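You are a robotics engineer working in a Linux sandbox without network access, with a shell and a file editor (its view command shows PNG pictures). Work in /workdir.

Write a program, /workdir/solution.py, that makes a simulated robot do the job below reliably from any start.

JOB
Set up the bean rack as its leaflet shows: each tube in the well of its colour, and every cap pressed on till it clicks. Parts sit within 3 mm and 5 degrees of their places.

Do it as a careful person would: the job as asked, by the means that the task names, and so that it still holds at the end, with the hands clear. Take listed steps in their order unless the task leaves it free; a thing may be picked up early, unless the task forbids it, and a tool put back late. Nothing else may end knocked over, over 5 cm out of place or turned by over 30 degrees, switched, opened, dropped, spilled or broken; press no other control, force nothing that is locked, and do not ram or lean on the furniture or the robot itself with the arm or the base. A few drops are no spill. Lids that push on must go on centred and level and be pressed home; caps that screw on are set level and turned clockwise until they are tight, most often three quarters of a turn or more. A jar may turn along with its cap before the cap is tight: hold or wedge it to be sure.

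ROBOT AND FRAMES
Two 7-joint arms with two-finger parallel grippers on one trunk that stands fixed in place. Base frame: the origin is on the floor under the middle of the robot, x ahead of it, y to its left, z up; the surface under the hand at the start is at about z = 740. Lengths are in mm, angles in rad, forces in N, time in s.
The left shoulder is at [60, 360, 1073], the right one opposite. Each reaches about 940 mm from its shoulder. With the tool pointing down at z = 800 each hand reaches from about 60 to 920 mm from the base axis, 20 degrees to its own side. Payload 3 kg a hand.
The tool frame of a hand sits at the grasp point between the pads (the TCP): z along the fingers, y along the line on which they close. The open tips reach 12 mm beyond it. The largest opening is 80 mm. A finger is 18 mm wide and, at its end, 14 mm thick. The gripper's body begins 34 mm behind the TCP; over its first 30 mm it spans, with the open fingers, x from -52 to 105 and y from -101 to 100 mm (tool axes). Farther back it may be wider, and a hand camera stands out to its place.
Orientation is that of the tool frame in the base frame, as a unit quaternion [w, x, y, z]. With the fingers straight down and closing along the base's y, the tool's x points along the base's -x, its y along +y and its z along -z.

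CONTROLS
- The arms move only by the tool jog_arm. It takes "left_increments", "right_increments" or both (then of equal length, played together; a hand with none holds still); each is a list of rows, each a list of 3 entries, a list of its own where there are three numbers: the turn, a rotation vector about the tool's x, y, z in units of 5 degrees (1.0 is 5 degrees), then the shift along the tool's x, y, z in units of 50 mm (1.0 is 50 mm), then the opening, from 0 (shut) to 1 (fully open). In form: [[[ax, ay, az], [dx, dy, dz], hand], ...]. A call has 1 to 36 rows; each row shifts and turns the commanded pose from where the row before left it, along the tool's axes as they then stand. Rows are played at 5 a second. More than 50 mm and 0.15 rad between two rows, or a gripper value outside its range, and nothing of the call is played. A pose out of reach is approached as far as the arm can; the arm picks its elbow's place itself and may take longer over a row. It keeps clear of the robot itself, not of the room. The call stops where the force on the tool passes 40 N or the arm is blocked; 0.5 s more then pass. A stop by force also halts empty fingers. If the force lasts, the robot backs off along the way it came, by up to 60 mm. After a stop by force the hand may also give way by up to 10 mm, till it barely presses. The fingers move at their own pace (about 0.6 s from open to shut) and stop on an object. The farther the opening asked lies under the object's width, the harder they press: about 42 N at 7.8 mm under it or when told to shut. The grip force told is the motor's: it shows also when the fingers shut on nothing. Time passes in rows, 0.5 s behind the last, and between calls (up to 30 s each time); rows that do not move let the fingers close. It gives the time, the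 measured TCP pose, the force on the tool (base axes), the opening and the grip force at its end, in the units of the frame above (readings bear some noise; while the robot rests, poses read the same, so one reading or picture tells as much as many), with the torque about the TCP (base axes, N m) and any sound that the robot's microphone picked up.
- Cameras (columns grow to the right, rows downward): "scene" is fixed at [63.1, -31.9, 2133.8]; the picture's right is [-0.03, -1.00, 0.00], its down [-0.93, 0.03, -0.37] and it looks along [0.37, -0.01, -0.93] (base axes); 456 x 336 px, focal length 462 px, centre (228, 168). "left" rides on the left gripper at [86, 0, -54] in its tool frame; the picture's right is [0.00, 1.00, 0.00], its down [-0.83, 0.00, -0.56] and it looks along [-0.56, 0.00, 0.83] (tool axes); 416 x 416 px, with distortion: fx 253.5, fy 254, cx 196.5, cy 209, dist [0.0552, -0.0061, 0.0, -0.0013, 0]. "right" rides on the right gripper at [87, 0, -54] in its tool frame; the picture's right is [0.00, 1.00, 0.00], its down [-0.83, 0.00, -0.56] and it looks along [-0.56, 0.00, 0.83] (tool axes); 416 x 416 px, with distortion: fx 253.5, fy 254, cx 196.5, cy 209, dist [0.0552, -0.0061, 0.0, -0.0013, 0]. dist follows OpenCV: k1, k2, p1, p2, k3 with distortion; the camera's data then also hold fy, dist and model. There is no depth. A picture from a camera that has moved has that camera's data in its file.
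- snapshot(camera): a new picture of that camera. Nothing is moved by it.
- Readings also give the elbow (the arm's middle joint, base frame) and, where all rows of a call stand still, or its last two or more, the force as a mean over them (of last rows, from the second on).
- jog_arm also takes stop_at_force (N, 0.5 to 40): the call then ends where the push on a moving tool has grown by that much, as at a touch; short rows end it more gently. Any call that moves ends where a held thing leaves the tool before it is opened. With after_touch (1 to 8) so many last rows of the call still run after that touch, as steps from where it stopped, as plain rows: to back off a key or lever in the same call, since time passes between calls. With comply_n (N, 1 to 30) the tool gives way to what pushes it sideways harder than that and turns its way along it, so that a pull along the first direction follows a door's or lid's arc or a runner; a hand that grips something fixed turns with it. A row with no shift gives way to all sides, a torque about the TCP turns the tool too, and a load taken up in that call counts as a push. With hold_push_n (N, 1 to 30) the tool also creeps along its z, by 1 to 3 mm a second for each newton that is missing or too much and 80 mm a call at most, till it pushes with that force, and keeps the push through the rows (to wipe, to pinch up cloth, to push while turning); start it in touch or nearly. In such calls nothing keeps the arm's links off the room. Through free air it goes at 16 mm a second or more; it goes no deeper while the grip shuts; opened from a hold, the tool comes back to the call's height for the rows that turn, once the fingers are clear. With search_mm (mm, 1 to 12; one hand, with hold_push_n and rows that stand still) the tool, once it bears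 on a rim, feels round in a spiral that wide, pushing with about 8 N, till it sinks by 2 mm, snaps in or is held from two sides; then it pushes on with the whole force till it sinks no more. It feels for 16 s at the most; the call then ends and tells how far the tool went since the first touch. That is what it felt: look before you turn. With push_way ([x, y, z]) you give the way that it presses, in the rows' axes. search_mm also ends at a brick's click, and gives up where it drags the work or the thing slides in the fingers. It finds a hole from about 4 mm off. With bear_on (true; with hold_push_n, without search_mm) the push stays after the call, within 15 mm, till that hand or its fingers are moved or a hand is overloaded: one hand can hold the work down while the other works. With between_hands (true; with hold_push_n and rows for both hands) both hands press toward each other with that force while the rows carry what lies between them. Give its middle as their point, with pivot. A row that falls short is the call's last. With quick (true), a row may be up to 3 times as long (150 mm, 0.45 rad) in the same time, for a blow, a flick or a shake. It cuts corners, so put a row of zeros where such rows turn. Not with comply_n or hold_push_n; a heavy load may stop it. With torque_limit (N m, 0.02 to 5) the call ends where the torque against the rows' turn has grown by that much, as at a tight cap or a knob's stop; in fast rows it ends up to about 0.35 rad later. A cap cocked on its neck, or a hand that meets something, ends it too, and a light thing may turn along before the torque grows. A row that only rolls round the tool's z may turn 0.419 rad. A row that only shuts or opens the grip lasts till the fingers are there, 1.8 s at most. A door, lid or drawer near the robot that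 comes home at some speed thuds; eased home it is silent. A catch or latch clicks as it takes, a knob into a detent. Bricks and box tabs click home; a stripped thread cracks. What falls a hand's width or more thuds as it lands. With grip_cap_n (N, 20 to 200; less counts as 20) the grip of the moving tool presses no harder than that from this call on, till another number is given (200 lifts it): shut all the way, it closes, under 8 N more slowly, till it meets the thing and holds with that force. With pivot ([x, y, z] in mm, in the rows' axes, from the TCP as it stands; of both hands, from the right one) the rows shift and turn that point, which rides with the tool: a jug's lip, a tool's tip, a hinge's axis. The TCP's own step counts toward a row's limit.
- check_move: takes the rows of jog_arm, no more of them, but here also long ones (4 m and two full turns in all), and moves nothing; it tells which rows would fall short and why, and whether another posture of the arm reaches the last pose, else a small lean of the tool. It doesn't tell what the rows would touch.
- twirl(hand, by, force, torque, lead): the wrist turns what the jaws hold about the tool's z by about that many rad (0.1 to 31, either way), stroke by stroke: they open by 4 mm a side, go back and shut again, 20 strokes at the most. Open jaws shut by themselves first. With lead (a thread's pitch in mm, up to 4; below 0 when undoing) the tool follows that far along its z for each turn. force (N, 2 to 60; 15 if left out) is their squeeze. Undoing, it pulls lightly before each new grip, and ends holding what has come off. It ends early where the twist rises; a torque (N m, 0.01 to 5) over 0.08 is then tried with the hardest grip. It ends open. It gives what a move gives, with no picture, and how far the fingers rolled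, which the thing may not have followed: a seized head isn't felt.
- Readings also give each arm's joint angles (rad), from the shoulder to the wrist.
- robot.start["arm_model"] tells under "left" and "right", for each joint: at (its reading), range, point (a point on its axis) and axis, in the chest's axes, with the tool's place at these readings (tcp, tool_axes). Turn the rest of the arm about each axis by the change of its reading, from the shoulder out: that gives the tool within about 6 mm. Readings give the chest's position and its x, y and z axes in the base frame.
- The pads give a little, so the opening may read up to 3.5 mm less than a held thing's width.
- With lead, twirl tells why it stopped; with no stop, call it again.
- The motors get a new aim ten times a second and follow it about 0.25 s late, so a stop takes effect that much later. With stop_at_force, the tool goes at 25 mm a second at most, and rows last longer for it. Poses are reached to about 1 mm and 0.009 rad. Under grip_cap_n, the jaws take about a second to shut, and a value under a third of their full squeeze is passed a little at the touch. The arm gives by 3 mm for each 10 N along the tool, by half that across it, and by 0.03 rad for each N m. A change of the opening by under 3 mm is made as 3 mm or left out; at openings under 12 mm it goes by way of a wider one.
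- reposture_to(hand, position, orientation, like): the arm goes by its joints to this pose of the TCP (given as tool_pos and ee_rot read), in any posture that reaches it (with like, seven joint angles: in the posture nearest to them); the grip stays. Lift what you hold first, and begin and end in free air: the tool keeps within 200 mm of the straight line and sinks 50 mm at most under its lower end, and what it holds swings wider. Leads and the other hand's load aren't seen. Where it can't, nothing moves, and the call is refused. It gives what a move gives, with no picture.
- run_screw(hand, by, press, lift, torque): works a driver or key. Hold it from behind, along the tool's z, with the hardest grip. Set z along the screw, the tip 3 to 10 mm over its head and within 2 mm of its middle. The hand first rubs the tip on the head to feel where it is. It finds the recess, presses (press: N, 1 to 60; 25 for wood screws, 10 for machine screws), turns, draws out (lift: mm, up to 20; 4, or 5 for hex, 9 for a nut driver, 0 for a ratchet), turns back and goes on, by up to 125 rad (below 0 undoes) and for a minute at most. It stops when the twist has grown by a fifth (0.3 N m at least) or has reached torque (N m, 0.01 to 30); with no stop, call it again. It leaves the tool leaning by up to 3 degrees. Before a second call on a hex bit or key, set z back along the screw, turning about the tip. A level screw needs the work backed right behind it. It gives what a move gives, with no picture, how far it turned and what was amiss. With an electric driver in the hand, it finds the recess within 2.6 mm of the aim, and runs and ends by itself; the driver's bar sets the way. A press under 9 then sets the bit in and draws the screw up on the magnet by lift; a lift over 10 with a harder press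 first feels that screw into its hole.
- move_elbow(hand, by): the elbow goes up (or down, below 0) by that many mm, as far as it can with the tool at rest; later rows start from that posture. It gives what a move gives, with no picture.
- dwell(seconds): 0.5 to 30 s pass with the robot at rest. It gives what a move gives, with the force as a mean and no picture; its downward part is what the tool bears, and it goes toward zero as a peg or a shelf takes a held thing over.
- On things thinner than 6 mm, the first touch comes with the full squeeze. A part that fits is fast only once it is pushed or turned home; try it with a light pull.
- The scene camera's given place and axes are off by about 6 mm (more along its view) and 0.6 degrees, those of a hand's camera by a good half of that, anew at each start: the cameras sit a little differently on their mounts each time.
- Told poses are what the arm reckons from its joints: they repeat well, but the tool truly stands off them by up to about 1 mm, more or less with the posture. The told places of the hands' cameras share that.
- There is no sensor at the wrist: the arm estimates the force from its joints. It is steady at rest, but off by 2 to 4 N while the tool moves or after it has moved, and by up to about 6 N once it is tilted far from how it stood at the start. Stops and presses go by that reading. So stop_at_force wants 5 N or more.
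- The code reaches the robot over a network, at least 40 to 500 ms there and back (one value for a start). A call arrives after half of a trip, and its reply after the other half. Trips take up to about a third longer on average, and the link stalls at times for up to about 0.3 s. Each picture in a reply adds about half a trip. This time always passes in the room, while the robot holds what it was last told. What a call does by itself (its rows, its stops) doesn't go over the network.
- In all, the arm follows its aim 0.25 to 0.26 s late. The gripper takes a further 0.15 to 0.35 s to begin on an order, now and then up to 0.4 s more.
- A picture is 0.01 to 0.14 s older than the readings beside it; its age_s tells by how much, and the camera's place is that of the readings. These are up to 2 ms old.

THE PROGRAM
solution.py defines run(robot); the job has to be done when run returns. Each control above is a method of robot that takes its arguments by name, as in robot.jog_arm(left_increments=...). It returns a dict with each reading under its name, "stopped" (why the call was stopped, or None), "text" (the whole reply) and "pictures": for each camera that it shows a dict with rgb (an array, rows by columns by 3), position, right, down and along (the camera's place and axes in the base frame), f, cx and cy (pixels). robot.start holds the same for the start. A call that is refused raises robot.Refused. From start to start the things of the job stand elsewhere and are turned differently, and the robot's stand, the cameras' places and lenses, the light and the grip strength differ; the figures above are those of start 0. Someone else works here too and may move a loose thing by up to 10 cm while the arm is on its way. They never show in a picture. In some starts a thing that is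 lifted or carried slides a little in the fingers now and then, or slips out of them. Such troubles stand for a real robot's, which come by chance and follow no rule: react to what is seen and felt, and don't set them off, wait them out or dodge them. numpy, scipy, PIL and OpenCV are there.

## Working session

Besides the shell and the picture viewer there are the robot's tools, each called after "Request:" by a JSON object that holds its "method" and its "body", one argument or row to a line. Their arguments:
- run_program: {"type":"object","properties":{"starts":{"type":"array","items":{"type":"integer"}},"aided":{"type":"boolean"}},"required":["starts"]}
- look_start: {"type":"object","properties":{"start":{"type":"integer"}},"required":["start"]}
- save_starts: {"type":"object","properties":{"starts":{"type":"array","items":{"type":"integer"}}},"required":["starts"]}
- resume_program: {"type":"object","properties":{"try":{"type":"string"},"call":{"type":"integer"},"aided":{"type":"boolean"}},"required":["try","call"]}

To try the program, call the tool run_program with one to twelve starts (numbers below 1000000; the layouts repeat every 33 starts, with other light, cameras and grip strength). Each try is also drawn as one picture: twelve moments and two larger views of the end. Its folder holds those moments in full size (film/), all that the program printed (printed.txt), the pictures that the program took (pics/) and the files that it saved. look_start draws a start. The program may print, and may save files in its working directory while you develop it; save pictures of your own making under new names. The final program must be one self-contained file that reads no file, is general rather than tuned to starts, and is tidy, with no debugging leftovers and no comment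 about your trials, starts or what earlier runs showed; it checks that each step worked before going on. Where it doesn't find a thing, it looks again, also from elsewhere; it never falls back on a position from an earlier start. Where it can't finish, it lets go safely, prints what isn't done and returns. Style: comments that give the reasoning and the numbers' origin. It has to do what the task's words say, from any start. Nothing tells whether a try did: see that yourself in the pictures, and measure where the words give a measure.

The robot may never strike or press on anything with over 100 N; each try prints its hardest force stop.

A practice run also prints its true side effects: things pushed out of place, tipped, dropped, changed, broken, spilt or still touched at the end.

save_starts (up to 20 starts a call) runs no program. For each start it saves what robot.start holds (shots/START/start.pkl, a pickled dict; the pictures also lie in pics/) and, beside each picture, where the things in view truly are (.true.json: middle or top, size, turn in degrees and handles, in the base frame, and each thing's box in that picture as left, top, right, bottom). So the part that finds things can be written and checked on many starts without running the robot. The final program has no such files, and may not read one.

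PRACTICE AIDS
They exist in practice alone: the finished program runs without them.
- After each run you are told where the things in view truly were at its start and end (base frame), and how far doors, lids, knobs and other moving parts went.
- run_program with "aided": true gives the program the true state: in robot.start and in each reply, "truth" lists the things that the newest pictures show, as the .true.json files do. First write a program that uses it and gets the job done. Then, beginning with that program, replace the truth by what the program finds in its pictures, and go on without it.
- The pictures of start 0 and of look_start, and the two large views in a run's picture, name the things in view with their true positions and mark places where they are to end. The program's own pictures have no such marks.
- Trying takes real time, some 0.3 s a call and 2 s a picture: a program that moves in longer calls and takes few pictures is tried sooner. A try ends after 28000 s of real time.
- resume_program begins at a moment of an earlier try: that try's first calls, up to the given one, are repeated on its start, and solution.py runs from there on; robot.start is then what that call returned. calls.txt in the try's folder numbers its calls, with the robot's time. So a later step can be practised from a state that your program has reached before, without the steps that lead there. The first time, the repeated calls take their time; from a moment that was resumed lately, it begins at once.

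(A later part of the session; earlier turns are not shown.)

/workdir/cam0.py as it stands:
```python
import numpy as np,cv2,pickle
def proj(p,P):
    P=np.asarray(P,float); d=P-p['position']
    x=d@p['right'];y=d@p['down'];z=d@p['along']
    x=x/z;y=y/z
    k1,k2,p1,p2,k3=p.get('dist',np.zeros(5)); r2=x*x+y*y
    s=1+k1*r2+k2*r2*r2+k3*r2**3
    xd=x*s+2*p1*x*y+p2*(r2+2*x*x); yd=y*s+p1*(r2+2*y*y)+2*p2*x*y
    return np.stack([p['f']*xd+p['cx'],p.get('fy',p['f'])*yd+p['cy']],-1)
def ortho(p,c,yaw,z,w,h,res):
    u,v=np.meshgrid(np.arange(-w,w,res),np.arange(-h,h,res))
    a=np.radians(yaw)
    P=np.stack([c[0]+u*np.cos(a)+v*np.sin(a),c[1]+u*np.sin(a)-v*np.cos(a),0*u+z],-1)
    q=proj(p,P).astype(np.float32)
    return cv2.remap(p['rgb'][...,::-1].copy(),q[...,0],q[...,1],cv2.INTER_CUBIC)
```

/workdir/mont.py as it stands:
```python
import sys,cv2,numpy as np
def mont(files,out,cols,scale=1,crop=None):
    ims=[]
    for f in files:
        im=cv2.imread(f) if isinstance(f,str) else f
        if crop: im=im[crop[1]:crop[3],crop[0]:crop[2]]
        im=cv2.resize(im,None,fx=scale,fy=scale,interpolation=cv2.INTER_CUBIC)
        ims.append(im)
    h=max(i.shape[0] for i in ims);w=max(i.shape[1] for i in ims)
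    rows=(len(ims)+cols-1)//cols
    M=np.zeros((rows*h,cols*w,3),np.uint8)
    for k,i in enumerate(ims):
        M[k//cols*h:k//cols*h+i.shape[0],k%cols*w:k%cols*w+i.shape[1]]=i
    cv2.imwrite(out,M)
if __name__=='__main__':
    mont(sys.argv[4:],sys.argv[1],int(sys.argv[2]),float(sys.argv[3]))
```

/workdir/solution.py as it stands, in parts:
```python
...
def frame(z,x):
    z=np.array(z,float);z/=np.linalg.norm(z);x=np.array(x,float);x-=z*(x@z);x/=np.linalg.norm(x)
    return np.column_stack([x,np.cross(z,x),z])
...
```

View /workdir/v/a.png

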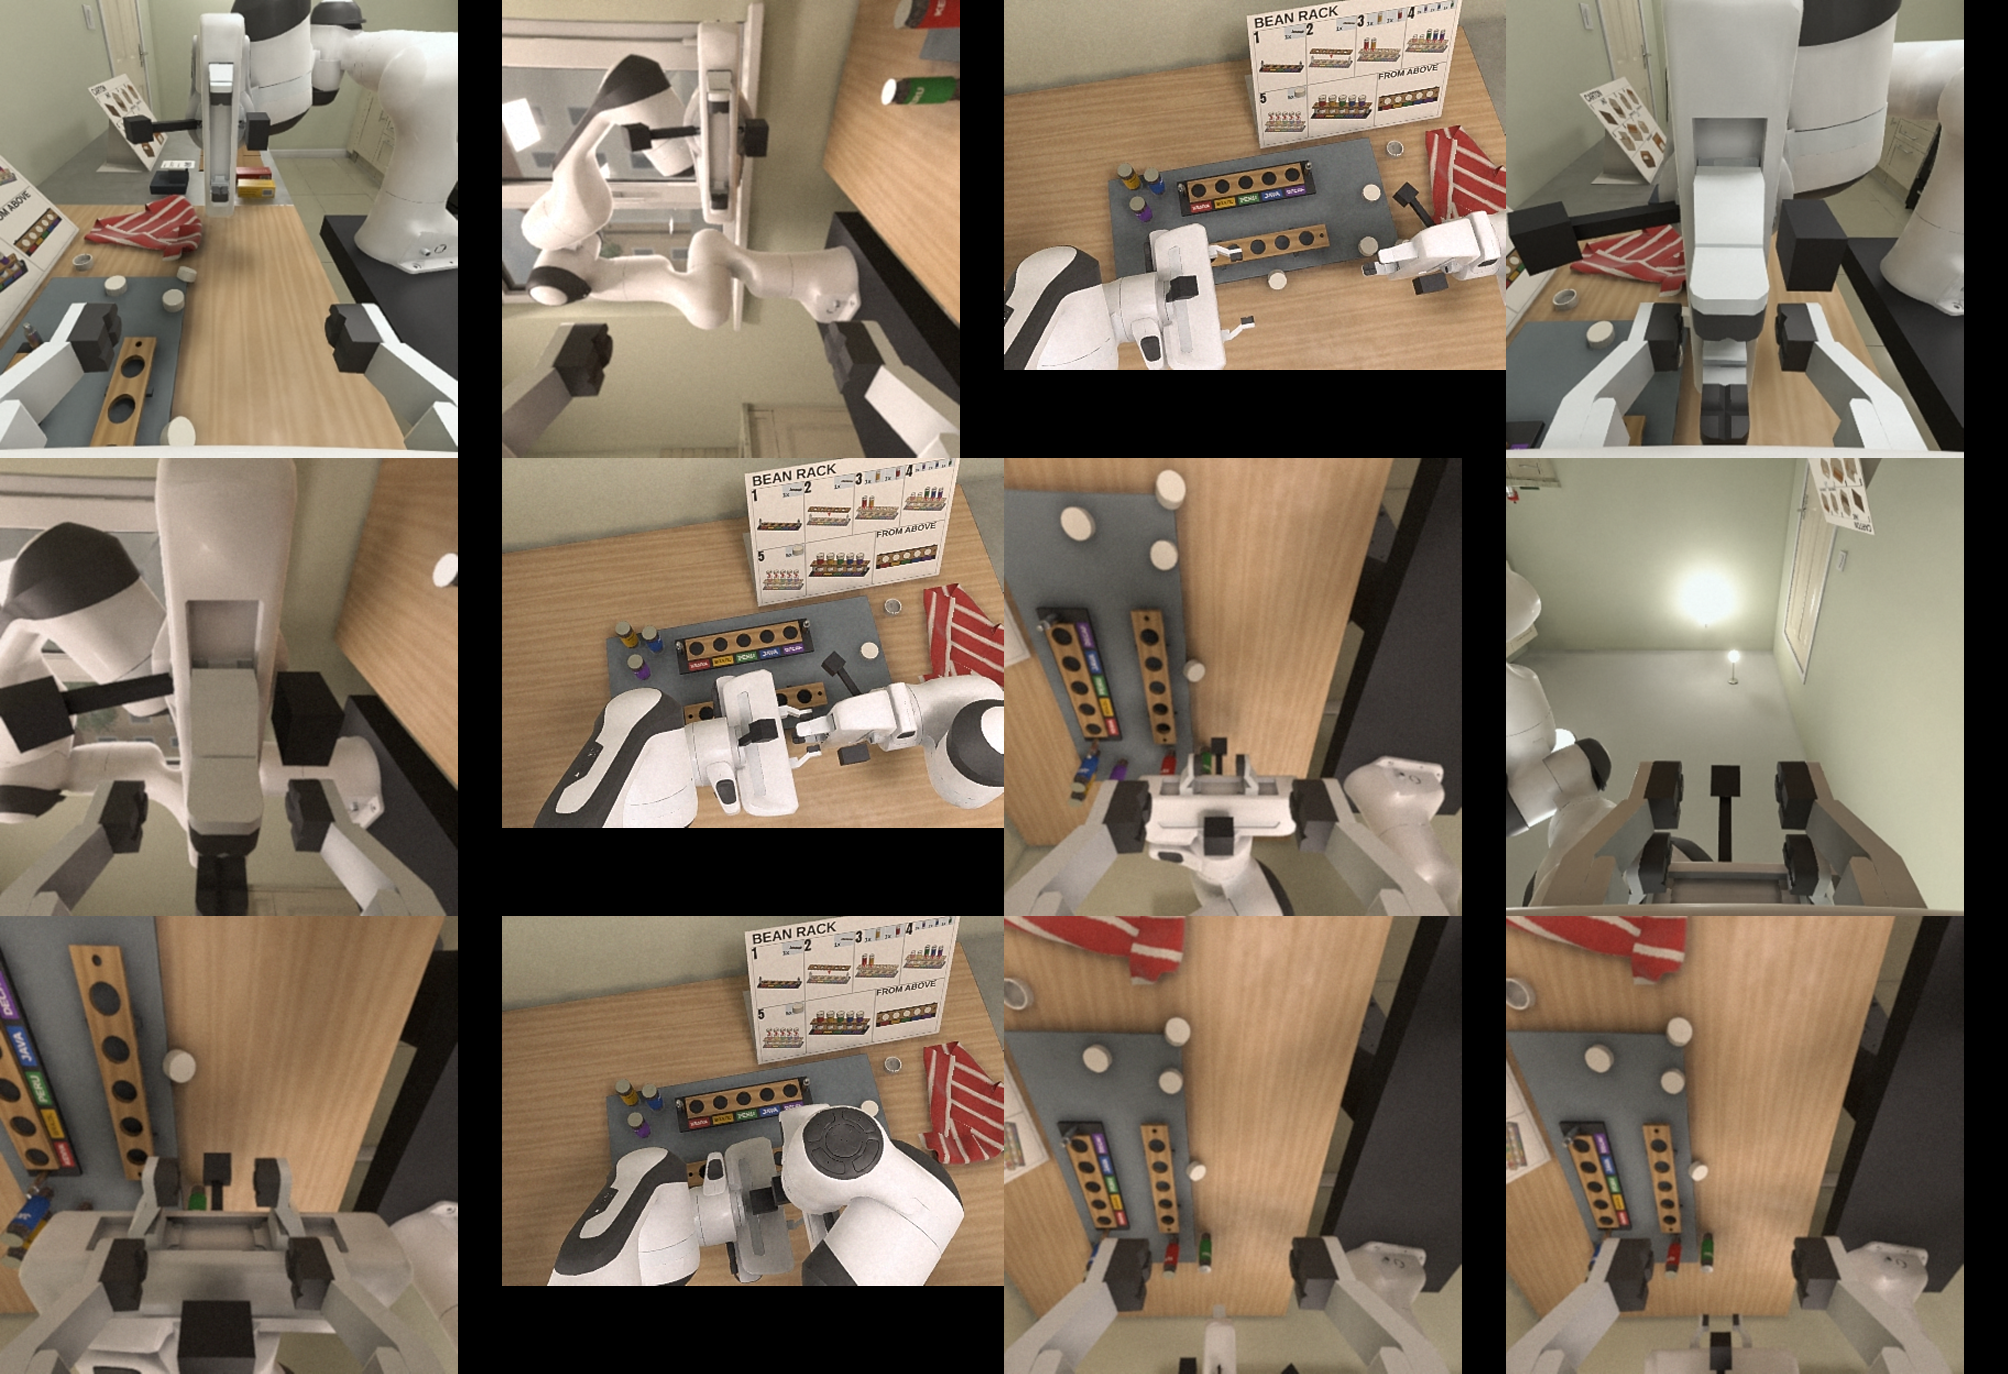

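```bash
cd /workdir; cat > geo_fit.py <<'E'
import numpy as np,cv2,pickle,sys
from scipy.spatial.transform import Rotation as Rot
from scipy.optimize import least_squares
from scipy.ndimage import map_coordinates, gaussian_filter1d
from cam0 import proj
L=[l for l in pickle.load(open('runs/004_start0/log.pkl','rb')) if l[0]=='left']
def T(v):
    M=np.eye(4);M[:3,:3]=Rot.from_rotvec(np.radians(v[3:])).as_matrix();M[:3,3]=v[:3];return M
def cam(p,fix,own):
    M=np.eye(4);M[:3,:3]=np.column_stack([p['right'],p['down'],p['along']]);M[:3,3]=p['position']
    M=M@T(fix)@T(own);q=dict(p);q.update(right=M[:3,0],down=M[:3,1],along=M[:3,2],position=M[:3,3]);return q
D0=dict(pitch=50,r=15.8,rb=15.8,px=132,pr=4.5,bl=123,bw=23,ly=-38,lz=-8,lw=20.7,lh=8.5,barl=143,barw=23,bias=0)
def circ(c,r,n=24):
    a=np.arange(n)*2*np.pi/n;N=np.stack([np.cos(a),np.sin(a),0*a],1);return c+r*N,np.stack([-N[:,1],N[:,0],0*a],1),-N
def rect(c,a,b,n,m):
    P=[];Tn=[];N=[]
    for s in(-1,1):
        for t in np.linspace(-.85,.85,n):P.append([t*a,s*b,0]);Tn.append([1,0,0]);N.append([0,s,0])
        for t in np.linspace(-.7,.7,m):P.append([s*a,t*b,0]);Tn.append([0,1,0]);N.append([s,0,0])
    return np.array(P)+c,np.array(Tn,float),np.array(N,float)
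def cat(l): return [np.vstack(x) for x in zip(*l)]
def base(d): return cat([circ([d['pitch']*i,0,0],d['r']) for i in range(-2,3)]+[rect([0,0,0],d['bl'],d['bw'],20,4)]+[rect([d['pitch']*i,d['ly'],d['lz']],d['lw'],d['lh'],5,3) for i in range(-2,3)])
def bar(d): return cat([circ([d['pitch']*i,0,0],d['rb']) for i in range(-2,3)]+[circ([s*d['px'],0,0],d['pr'],12) for s in(-1,1)]+[rect([0,0,0],d['barl'],d['barw'],20,4)])
keys=list(D0)
x=np.r_[np.zeros(6),709,17,772,0,0,-90.6,565,18,775,0,0,-90.6,[D0[k] for k in keys],np.zeros(6*len(L))]
x0=x.copy();sig=np.r_[3,3,3,.4,.4,.4,5,5,5,.01,.01,2,5,5,.3,.01,.01,2,[3]*len(keys),[.4,.4,.4,.06,.06,.06]*len(L)]
sig[18+keys.index('barl')]=.05
def pts(x):
    d=dict(zip(keys,x[18:18+len(keys)]));o=[]
    for m,v in((base,x[6:12]),(bar,x[12:18])):
        P,Tn,N=m(d);M=T(v);o.append((P@M[:3,:3].T+M[:3,3],Tn@M[:3,:3].T,N@M[:3,:3].T))
    return cat(o),d
def cams(x): return [cam(l[1],x[:6],x[18+len(keys)+6*i:][:6]) for i,l in enumerate(L)]
for reach in(8,5,3,2,1.5):
    (P,Tn,N),d=pts(x);obs=[]
    for c in cams(x):
        q=proj(c,P);t=proj(c,P+Tn*.1)-q;n=np.stack([-t[:,1],t[:,0]],1);n/=np.linalg.norm(n,axis=1)[:,None]
        n*=np.sign(((proj(c,P+N*.1)-q)*n).sum(1))[:,None]
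        s=np.arange(-reach-1,reach+1.1,.25);Q=q[:,None]+s[None,:,None]*n[:,None]
        im=c['rgb'].max(2).astype(float)
        pr=map_coordinates(im,[Q[...,1],Q[...,0]],order=1);g=-gaussian_filter1d(pr,2.5,axis=1,order=1,mode='nearest')*4
        k=g[:,4:-4].argmax(1)+4;i=np.arange(len(k));off=.5*(g[i,k-1]-g[i,k+1])/(g[i,k-1]-2*g[i,k]+g[i,k+1]-1e-9)
        ok=(g[i,k]>10)&(k>4)&(k<len(s)-5)&(q>4).all(1)&(q<411).all(1)&((P-c['position'])@c['along']>30)&((q[:,1]<285))
        obs.append((ok,n,q+n*(s[k]+off*.25)[:,None]))
    def res(x):
        (P,Tn,N),d=pts(x)
        return np.concatenate([(((proj(c,P[ok])-q[ok])*n[ok]).sum(1)+d['bias'])/.3 for c,(ok,n,q) in zip(cams(x),obs)]+[(x-x0)/sig])
    r=least_squares(res,x,loss='cauchy',f_scale=max(1.5,reach),x_scale=sig,max_nfev=15);x=r.x
    print(reach,np.median(abs(r.fun))*.3,len(r.fun))
np.set_printoptions(suppress=True,precision=2)
print(x[:6],x[6:12],x[12:18]);print({k:round(float(v),2) for k,v in pts(x)[1].items()});print(x[18+len(keys):].reshape(-1,6))
pickle.dump((cams(x),T(x[6:12]),T(x[12:18])),open('geo.pkl','wb'))
E
python3 geo_fit.py
```

```text
8 0.3364494003902352 1919
5 0.1270784072928346 2030
3 0.11835268710982771 1997
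2 0.11246549345763938 1979
1.5 0.10869040407020192 1960
[-3.12 -2.22 -1.58 -0.12  0.07  0.1 ] [705.23  17.42 774.95  -0.    -0.   -90.37] [565.14  18.42 774.93  -0.     0.   -90.36]
{'pitch': 50.06, 'r': 15.9, 'rb': 15.65, 'px': 132.17, 'pr': 4.6, 'bl': 121.07, 'bw': 23.01, 'ly': -36.56, 'lz': -6.52, 'lw': 21.01, 'lh': 6.48, 'barl': 142.98, 'barw': 22.8, 'bias': 0.14}
[[-0.39  0.4  -0.1  -0.04 -0.01  0.02]
 [-0.09  0.05  0.26  0.01 -0.02 -0.02]
 [-0.13  0.12 -0.1  -0.01  0.02 -0.03]
 [ 0.04 -0.08  0.04 -0.    0.06  0.01]
 [-0.01 -0.02  0.02 -0.01 -0.01  0.02]
 [ 0.53 -0.1  -0.24 -0.    0.03 -0.01]
 [ 0.2  -0.14 -0.12  0.03 -0.03 -0.01]
 [-0.06 -0.14  0.25  0.01 -0.03  0.03]]
```

```bash
cd /workdir; cat > t.py <<'E'
from cam0 import *
C,B,A=pickle.load(open('geo.pkl','rb'))
def cut(c,o,u,v,w,h,res):
    a,b=np.meshgrid(np.arange(-w,w,res),np.arange(-h,h,res))
    P=np.array(o)+a[...,None]*np.array(u)-b[...,None]*np.array(v)
    q=proj(c,P).astype(np.float32);im=cv2.remap(c['rgb'][...,::-1].copy(),q[...,0],q[...,1],cv2.INTER_CUBIC)
    im=(255*(im/255.)**.7).astype(np.uint8)
    for x in range(-w//10*10,w,5): cv2.line(im,(int((x+w)/res),0),(int((x+w)/res),(10 if x%10 else 20) if x else 60),(0,255,255),1)
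    for y in range(-h//10*10,h,5): cv2.line(im,(0,int((h-y)/res)),((10 if y%10 else 20) if y else 60,int((h-y)/res)),(0,255,255),1)
    return im
X,Y,Z,O=B[:3,0],B[:3,1],B[:3,2],B[:3,3]
ims=[cut(C[k],O-110*X-10*Y+z*Z,X,Y,40,50,.17) for z in(-8,) for k in(1,2,3,7)]
r2=[cut(C[k],O-132*X+10*Z,X,Z,40,50,.17) for k in(0,1,4,6)]
cv2.imwrite('v/a.png',np.vstack([np.hstack(ims),np.hstack(r2)]))
E
python3 t.py
```

```text
(no output)
```

View /workdir/v/a.png

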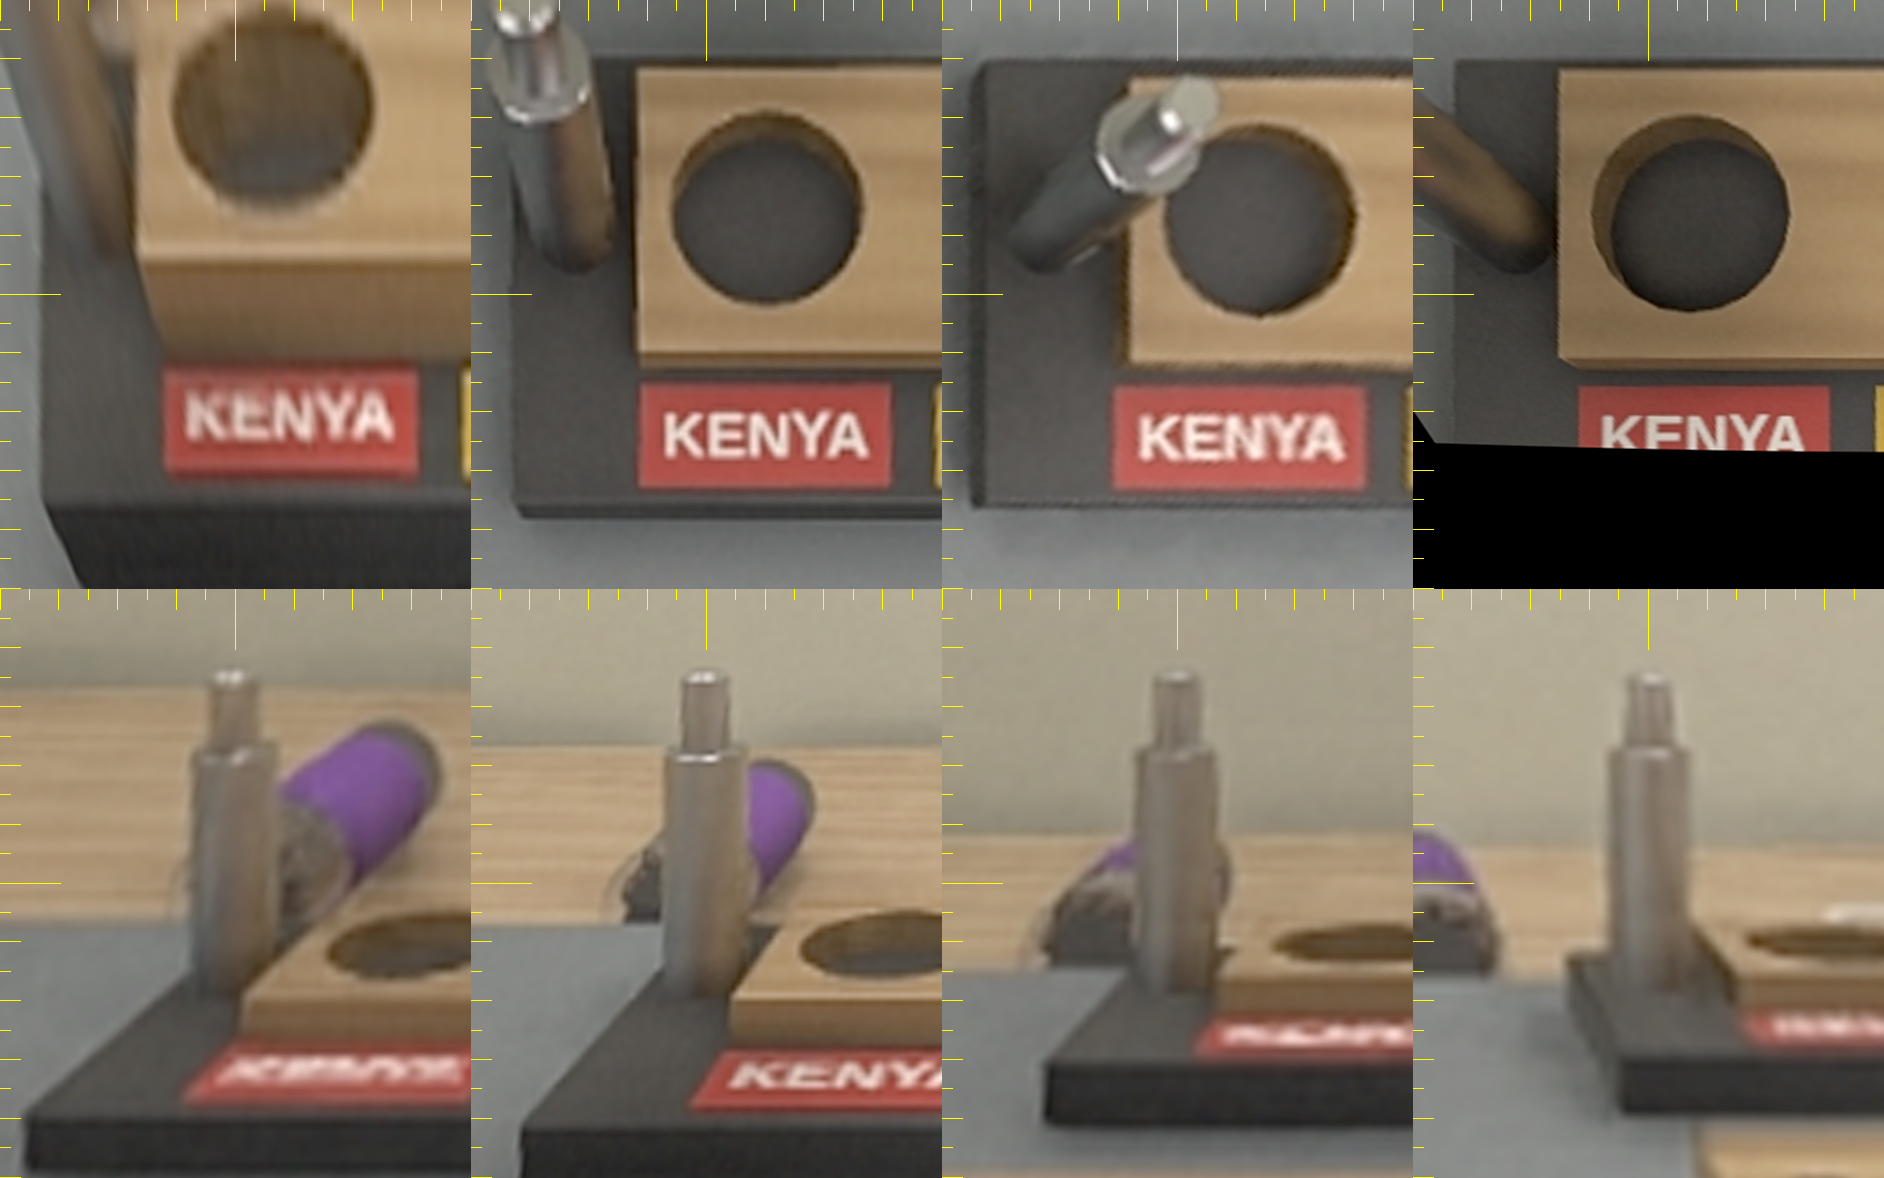

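```bash
cd /workdir; cat >> t.py <<'E'
def side(c,o,ax,w=55,h=30):
    o=np.array(o,float);ax=np.array(ax,float);v=np.cross(o-c['position'],ax);v/=np.linalg.norm(v)
    return cut(c,o,ax,v,w,h,.17)
a=np.radians(-77)
ims=[side(C[6],[550,281,803.5],[0,0,1]),side(C[4],[720,301,803.5],[0,0,1]),side(C[4],[646,302,803.5],[0,0,1]),side(C[3],[827,181,755],[1,0,0]),side(C[2],[827,181,755],[1,0,0]),side(C[7],[827,181,755],[1,0,0]),
 cut(C[7],[818,76,758],[0,1,0],[1,0,0],55,30,.17),cut(C[2],[818,76,758],[0,1,0],[1,0,0],55,30,.17),cut(C[5],[550,281,851],[0,1,0],[1,0,0],55,30,.17)]
from mont import mont
mont(ims,'v/a.png',3)
E
python3 t.py
```

```text
(no output)
```

View /workdir/v/a.png

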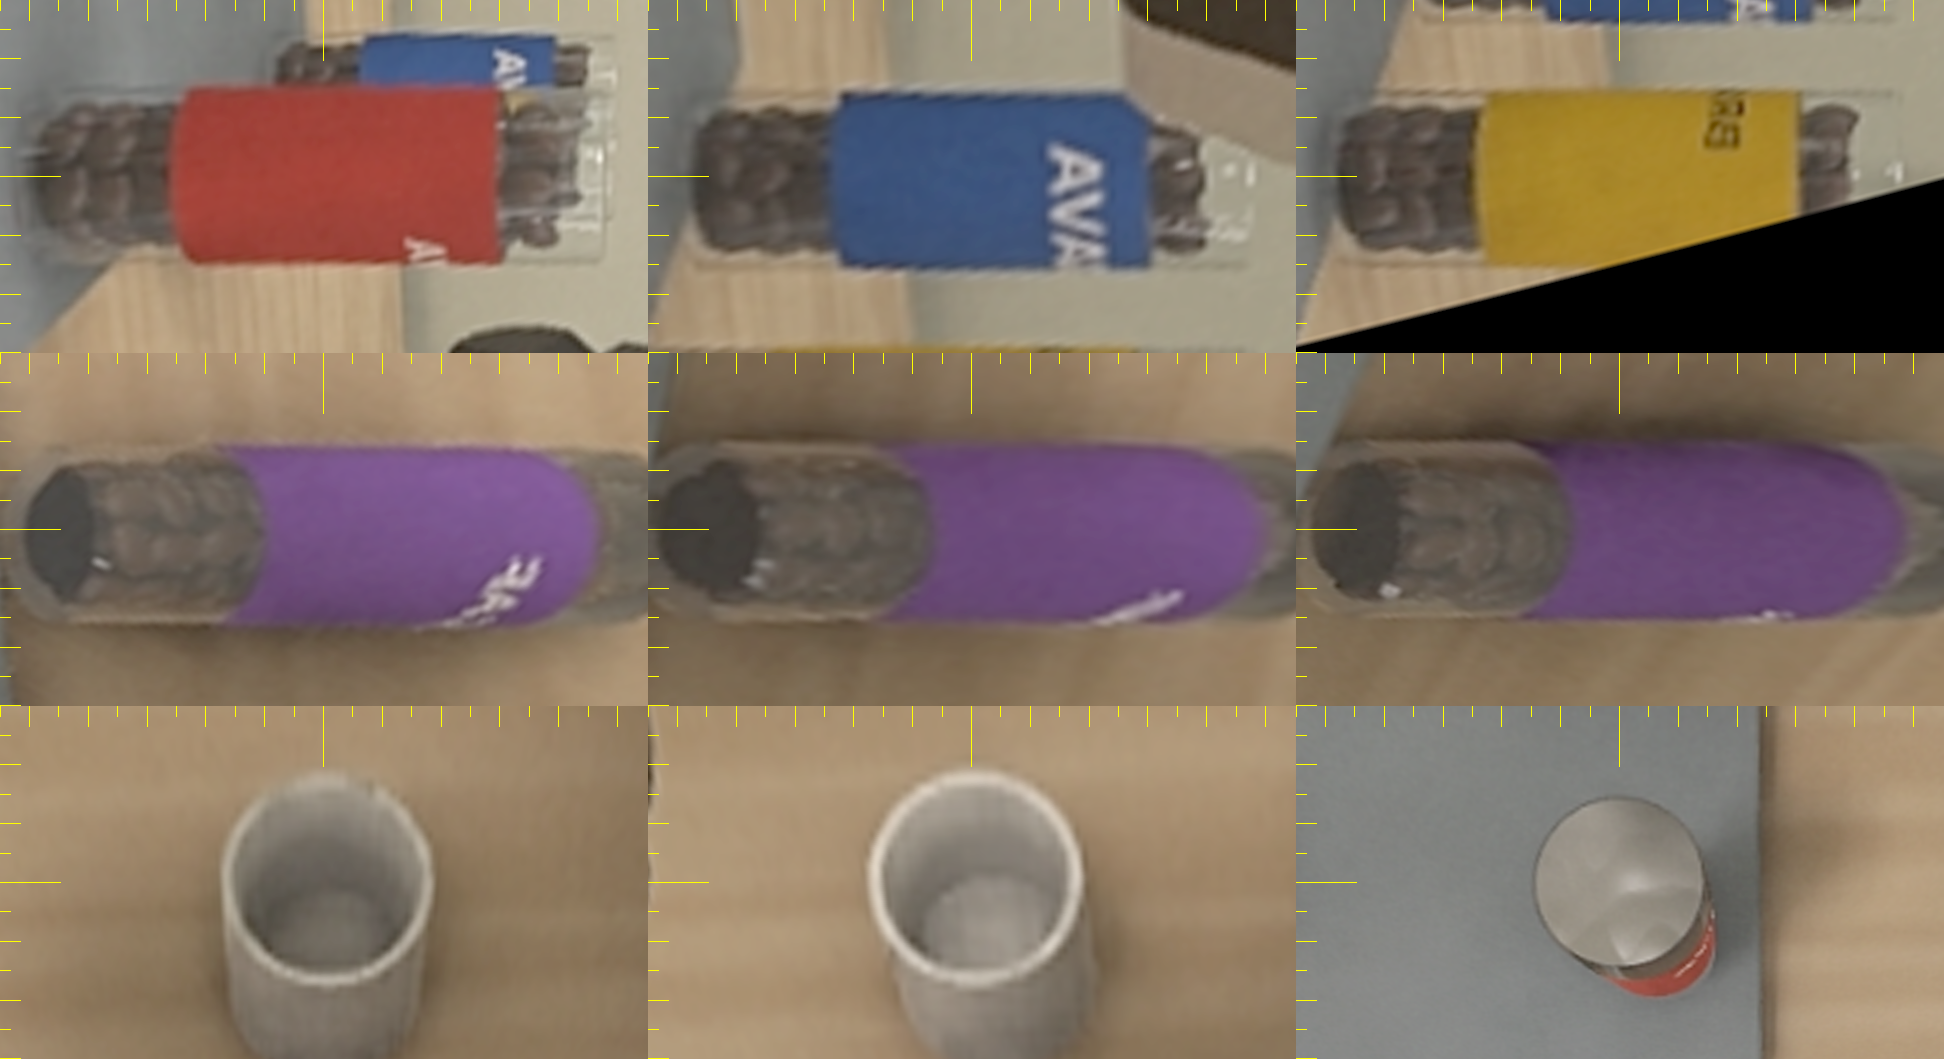

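```bash
cd /workdir; mkdir -p src data; cat > src/a_head.py <<'E'
"""Sets up the bean rack in the leaflet's order: base, guide bar, tubes, caps.

Lengths are in mm, forces in N, angles in rad. Poses are 4 x 4 matrices in the robot's base frame.
"""
import itertools

import cv2
import numpy as np
from scipy.ndimage import gaussian_filter1d, maximum_filter
from scipy.spatial.transform import Rotation

HANDS = ("left", "right")
SIDE = {"left": 1, "right": -1}
OTHER = {"left": "right", "right": "left"}
X, Y, Z = np.eye(3)
DOWN = np.diag([-1.0, 1.0, -1.0])  # fingers down, camera on the robot's side
DEG = np.pi / 180


class Trouble(Exception):
    """A step did not work out."""


# ---------------------------------------------------------------- geometry

def unit(v):
    return v / (np.linalg.norm(v, axis=-1, keepdims=True) + 1e-12)


def turn(rotvec):
    return cv2.Rodrigues(np.asarray(rotvec, float))[0]


def rotvec(R):
    return Rotation.from_matrix(R).as_rotvec()


def pose(position=(0, 0, 0), R=np.eye(3)):
    T = np.eye(4)
    T[:3, :3], T[:3, 3] = R, position
    return T


def nudge(step):
    """The pose of a six-vector: a shift, then a rotation vector."""
    return pose(step[:3], turn(step[3:]))


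def inverse(T):
    return pose(-T[:3, :3].T @ T[:3, 3], T[:3, :3].T)


def apply(T, points):
    return np.asarray(points, float) @ T[:3, :3].T + T[:3, 3]


def shifted(T, by):
    return pose(T[:3, 3] + by, T[:3, :3])


def swing(a, b):
    """The rotation vector of the shortest turn from direction a to direction b."""
    axis = np.cross(a, b)
    return unit(axis) * np.arctan2(np.linalg.norm(axis), a @ b)


def axes(z, x):
    """A rotation with this z axis and its x axis as near to x as can be."""
    z = unit(np.asarray(z, float))
    x = unit(x - z * (z @ x))
    return np.column_stack([x, np.cross(z, x), z])


def heading(yaw):
    return np.array([np.cos(yaw), np.sin(yaw), 0.0])


def tool_pose(position, yaw=0.0, tilt=0.0):
    """Fingers down, turned about the vertical, then tilted about their closing line (above 0: camera up)."""
    return pose(position, turn(Z * yaw) @ DOWN @ turn(Y * tilt))


def lean_and_yaw(T):
    lean = swing(-Z, T[:3, 2])
    x = turn(-lean) @ T[:3, 0]
    return lean, np.arctan2(-x[1], -x[0])


def segment(A, B, step, long_way=False):
    """Poses from A (left out) to B, a row apart. The wrist may roll the long way round."""
    (lean_a, yaw_a), (lean_b, yaw_b) = lean_and_yaw(A), lean_and_yaw(B)
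    roll = (yaw_b - yaw_a + np.pi) % (2 * np.pi) - np.pi
    if long_way:
        roll -= np.sign(roll) * 2 * np.pi
    way = B[:3, 3] - A[:3, 3]
    angle = abs(roll) + np.linalg.norm(lean_b - lean_a)
    count = int(np.ceil(max(1, np.linalg.norm(way) / step, angle / 0.14)))  # a row may turn 0.15 rad
    return [pose(A[:3, 3] + way * t, turn(lean_a + (lean_b - lean_a) * t) @ turn(Z * (yaw_a + roll * t)) @ DOWN)
            for t in np.arange(1, count + 1) / count]

E
cat > src/b_arms.py <<'E'

# ---------------------------------------------------------------- arms

class Chain:
    """The joints of one arm, to foresee whether it can follow a path."""

    def __init__(self, model, chest):
        self.at, self.range = np.array(model["at"]), np.array(model["range"])
        self.point = apply(chest, model["point"])
        self.axis = unit(np.array(model["axis"]) @ chest[:3, :3].T)
        self.tool = chest @ pose(model["tcp"], np.array(model["tool_axes"]).T)

    def forward(self, q):
        """The tool's pose, and each joint's point and axis."""
        R, p, points, directions = np.eye(3), np.zeros(3), [], []
        for point, axis, angle in zip(self.point, self.axis, q - self.at):
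            points.append(R @ point + p)
            directions.append(R @ axis)
            R = R @ turn(axis * angle)
            p = points[-1] - R @ point
        return pose(p, R) @ self.tool, np.array(points), np.array(directions)

    def follow(self, q, path):
        """Joint angles along the path by least joint motion, or None where a joint or the reach runs out."""
        track = []
        for goal in path:
            for _ in range(8):
                T, points, directions = self.forward(q)
                error = np.r_[(goal[:3, 3] - T[:3, 3]) / 300,
                              cv2.Rodrigues(goal[:3, :3] @ T[:3, :3].T)[0].ravel()]
                if np.linalg.norm(error) < 0.004:
                    break
                J = np.vstack([np.cross(directions, T[:3, 3] - points).T / 300, directions.T])
                q = q + J.T @ np.linalg.solve(J @ J.T + 2e-3 * np.eye(6), error)
                q = np.clip(q, self.range[:, 0] + 0.1, self.range[:, 1] - 0.1)
                q[3] = max(q[3], 0.65)  # a straighter elbow is singular and feels forces badly
            else:
                return None
            track.append(q)
        return track


class Arms:
    """Moves the arms and keeps their newest readings."""

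    def __init__(self, robot):
        self.robot, self.readings = robot, dict(robot.start)
        chest = pose(robot.start["chest position"], np.array(robot.start["chest axes"]).T)
        self.chain = {h: Chain(robot.start["arm_model"][h], chest) for h in HANDS}
        self.aim = {h: self.pose(h) for h in HANDS}
        self.opening = {h: min(self.gap(h), 80.0) for h in HANDS}

    def pose(self, hand):
        w, x, y, z = self.readings[hand + "_ee_rot"]
        return pose(self.readings[hand + "_tool_pos"], Rotation.from_quat([x, y, z, w]).as_matrix())

    def joints(self, hand):
        return np.array(self.readings[hand + "_joint angles"])

    def gap(self, hand):
        return self.readings[hand + "_finger_gap"]

    def force(self, hand):
        return np.array(self.readings[hand + "_force"])

    def rows(self, hand, path):
        rows, last = [], self.aim[hand]
        for T in path:
            step = inverse(last) @ T
            rows.append([(rotvec(step[:3, :3]) / (5 * DEG)).tolist(), (step[:3, 3] / 50).tolist(),
                         self.opening[hand] / 80])
            last = T
        return rows

    def play(self, hand, path, **options):
        """Plays the path. Returns the last reply; a stop ends it early."""
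        for first in range(0, len(path), 36):
            part = path[first:first + 36]
            reply = self.robot.jog_arm(**{hand + "_increments": self.rows(hand, part)}, **options)
            self.readings.update(reply)
            # Rows add to the commanded pose, which is known unless the arm was stopped or gave way.
            miss = inverse(part[-1]) @ self.pose(hand)
            astray = np.linalg.norm(miss[:3, 3]) > 3 or np.linalg.norm(rotvec(miss[:3, :3])) > 1.5 * DEG
            gave_way = "hold_push_n" in options or "comply_n" in options
            self.aim[hand] = self.pose(hand) if reply["stopped"] or astray or gave_way else part[-1]
            if reply["stopped"]:
                break
        return reply

    def line(self, hand, goal, step=40, **options):
        return self.play(hand, segment(self.aim[hand], goal, step), **options)

    def grip(self, hand, opening, **options):
        self.opening[hand] = opening
        return self.play(hand, [self.aim[hand]], **options)

E
cat > dev_survey.py <<'E'
import pickle,time
SURVEY=[(430,300,1000,0,0),(690,300,1000,0,0),(700,230,980,-90,0),(560,70,960,-160,0),(560,60,970,-70,-25),(430,20,950,0,15),(600,60,980,55,0)]
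def run(robot):
    a=Arms(robot);log=[]
    for h in HANDS:
        s=SIDE[h]
        o=OTHER[h]
        a.line(o,tool_pose((450,-s*400,1050)))
        for x,y,z,yaw,tilt in SURVEY:
            T=tool_pose((x,s*y,z),s*yaw*DEG,tilt*DEG);path=segment(a.aim[h],T,45)
            tr=a.chain[h].follow(a.joints(h),path)
            r=a.play(h,path)
            e=inverse(T)@a.pose(h)
            print(h,r['stopped'],np.round(e[:3,3],1),np.round(rotvec(e[:3,:3])/DEG,2),a.joints(h),None if tr is None else np.round(tr[-1]-a.joints(h),2))
            p=robot.snapshot(camera=h)
            log.append(dict(hand=h,picture=p['pictures'][h],tool=a.pose(h),gap=a.gap(h),q=a.joints(h)))
    pickle.dump(dict(log=log,start=robot.start),open('log.pkl','wb'))
E
cat src/a_head.py src/b_arms.py dev_survey.py > solution.py
```

```text
(no output)
```

Request:
{"method": "run_program", "body": {
  "starts": [5],
  "aided": true
}}

```text
start 5: the program ran to its end; ended at 49 s after 30 calls; force stops 0; side effects: none; picture: runs/006_start5/film.png
truly, at the start (base frame, mm): bean rack base middle [784.0, 27.0, 785.0], turned 0.0 degrees; oak guide bar middle [567.0, -53.0, 770.0], turned -88.0 degrees; red bean tube middle [445.0, 97.0, 755.0], turned 94.0 degrees; yellow bean tube middle [681.0, 142.0, 803.0], turned -111.0 degrees; green bean tube middle [548.0, 229.0, 804.0], turned 55.0 degrees; blue bean tube middle [636.0, 208.0, 803.0], turned 39.0 degrees; purple bean tube middle [640.0, -121.0, 804.0], turned -30.0 degrees; tube cap middle [688.0, -391.0, 749.0], turned 174.0 degrees; tube cap middle [723.0, -178.0, 765.0], turned -163.0 degrees; tube cap middle [711.0, -60.0, 765.0], turned -119.0 degrees; tube cap middle [552.0, -310.0, 765.0], turned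 -177.0 degrees; tube cap middle [456.0, -253.0, 749.0], turned -77.0 degrees; rack parts board middle [642.0, -50.0, 752.0], turned -88.0 degrees; red napkin middle [603.0, -529.0, 748.0], its own corners [[572.0, -402.0, 741.0], [641.0, -584.0, 754.0], [619.0, -482.0, 755.0], [730.0, -535.0, 749.0]], 36% lying open
truly, at the end (base frame, mm): bean rack base middle [784.0, 27.0, 785.0], turned 0.0 degrees; oak guide bar middle [567.0, -53.0, 770.0], turned -88.0 degrees; red bean tube middle [445.0, 97.0, 755.0], turned 94.0 degrees; yellow bean tube middle [681.0, 142.0, 803.0], turned -111.0 degrees; green bean tube middle [548.0, 229.0, 804.0], turned 55.0 degrees; blue bean tube middle [636.0, 208.0, 803.0], turned 39.0 degrees; purple bean tube middle [640.0, -121.0, 804.0], turned -30.0 degrees; tube cap middle [688.0, -391.0, 749.0], turned 174.0 degrees; tube cap middle [723.0, -178.0, 765.0], turned -163.0 degrees; tube cap middle [711.0, -60.0, 765.0], turned -119.0 degrees; tube cap middle [552.0, -310.0, 765.0], turned -177.0 degrees; tube cap middle [456.0, -253.0, 749.0], turned -77.0 degrees; rack parts board middle [642.0, -50.0, 752.0], turned -88.0 degrees; bean rack leaflet middle [903.0, -333.0, 873.0], turned -89.0 degrees
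left None [-0.5 -1.3  0.4] [ 0.    0.   -0.11] [ 0.157 -0.433  0.007  2.712  0.003  0.862  0.164] [-0.   -0.   -0.    0.    0.   -0.   -0.01]
left None [ 0.5 -0.4 -1.1] [-0.11  0.   -0.11] [ 0.115  0.318 -0.023  1.826  0.007  0.997  0.093] [ 0.01  0.   -0.01  0.    0.   -0.   -0.01]
left None [ 0.  -0.1 -0.4] [-0.    0.16  0.  ] [ 0.01   0.41   0.215  1.754 -0.106  0.988 -1.302] [ 0.    0.   -0.    0.    0.01 -0.   -0.01]
left None [-0.4  0.1  0.7] [-0.06  0.34 -0.15] [ 0.051  0.248  0.492  2.087 -0.161  0.838 -2.154] [-0.    0.   -0.   -0.    0.    0.01 -0.01]
left None [ 0.7 -0.6  0.1] [-0.15 -0.16 -0.08] [ 0.044  0.147  0.483  2.29   0.525  0.433 -1.157] [ 0.    0.   -0.   -0.   -0.01  0.01  0.01]
left None [-0.4  0.2  0.3] [-0.1  -0.3  -0.13] [0.298 0.143 0.401 2.208 0.127 1.005 0.623] [-0.   -0.    0.01 -0.    0.    0.   -0.  ]
left None [ 0.3 -0.2 -0.5] [-0.1  -0.31 -0.13] [ 0.332  0.307  0.192  1.906 -0.077  0.935  1.52 ] [-0.01 -0.    0.01  0.01  0.   -0.   -0.  ]
right None [-0.1 -1.   0. ] [0. 0. 0.] [ 0.126 -0.436  0.035  2.714  0.019  0.864  0.143] [ 0. -0. -0.  0. -0. -0.  0.]
right None [ 1.6 -0.3 -0.7] [0. 0. 0.] [ 0.087  0.316  0.009  1.833 -0.003  0.995  0.096] [ 0.    0.   -0.   -0.01  0.   -0.    0.  ]
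right None [0.4 1.4 0.5] [ 0.    0.16 -0.16] [-0.014  0.408  0.243  1.763 -0.119  0.983 -1.3  ] [ 0.    0.   -0.   -0.01  0.    0.    0.  ]
right None [-1.2  0.5  0. ] [-0.13 -0.09 -0.19] [ 0.023  0.251  0.52   2.084 -0.164  0.846 -2.155] [-0.  0. -0.  0. -0. -0.  0.]
right None [1.3 0.6 0.4] [-0.22 -0.09 -0.1 ] [ 0.016  0.15   0.51   2.29   0.52   0.436 -1.161] [ 0.   -0.   -0.   -0.   -0.01  0.    0.02]
right None [ 0.3 -0.3  0.2] [ 0.03 -0.18 -0.23] [0.274 0.141 0.428 2.208 0.126 1.007 0.621] [-0.  0.  0. -0. -0.  0.  0.]
right None [ 0.  -0.2  0.8] [-0.05  0.15  0.03] [ 0.307  0.309  0.215  1.911 -0.077  0.93   1.518] [-0.01 -0.    0.01  0.   -0.01  0.    0.  ]
```

```bash
cd /workdir; python3 mont.py v/a.png 5 0.92 $(ls runs/006_start5/pics/*.png | grep -v /000_ ); sed -i '/print(h,r/d' dev_survey.py; cat src/a_head.py src/b_arms.py dev_survey.py > solution.py
```

```text
(no output)
```

View /workdir/v/a.png

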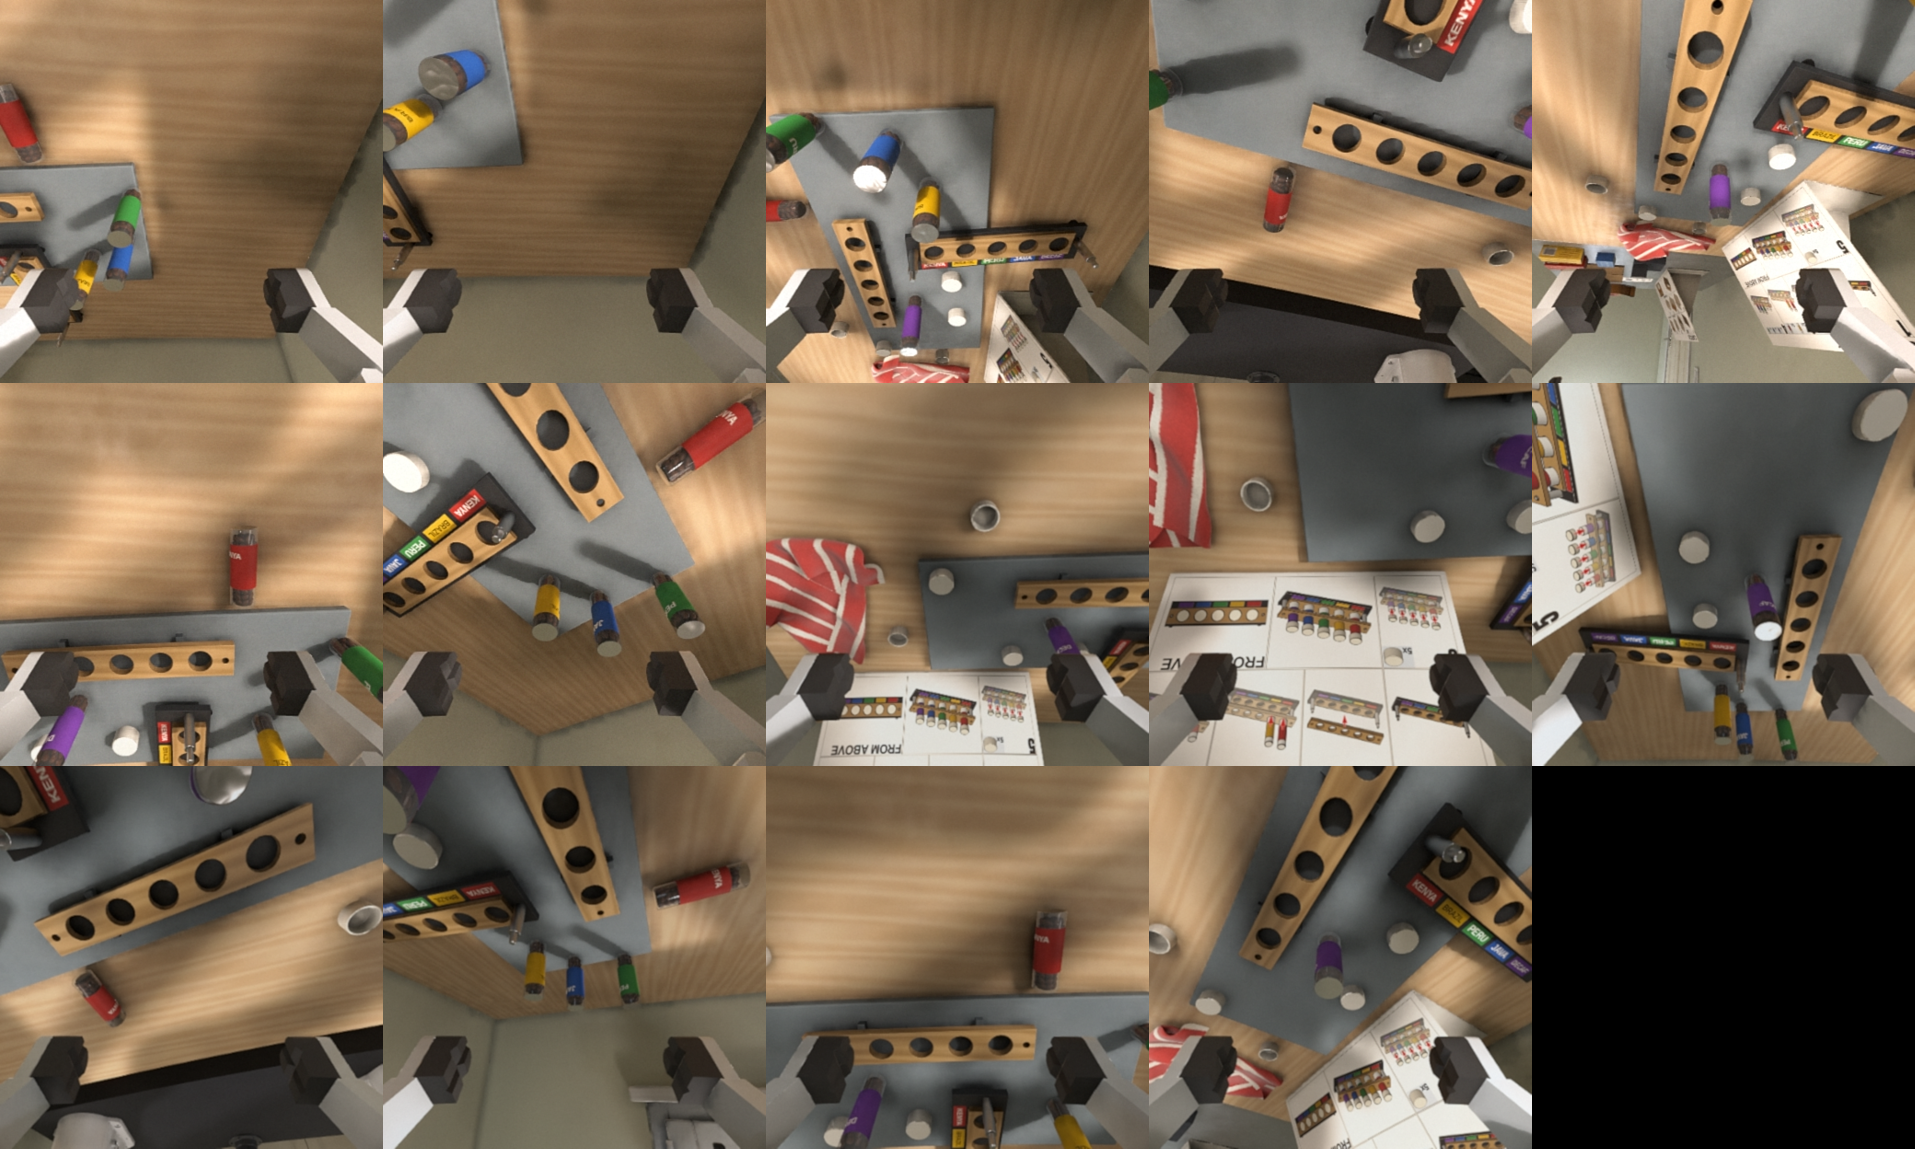

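```bash
cd /workdir; sed -i 's/^SURVEY=.*/SURVEY=[(520,240,1010,0,0),(700,250,1010,0,10),(700,230,990,-90,0),(560,100,1000,-160,0),(500,110,980,-70,25),(560,20,990,0,0),(660,140,1000,55,0)]/' dev_survey.py; cat src/a_head.py src/b_arms.py dev_survey.py > solution.py
```

```text
(no output)
```

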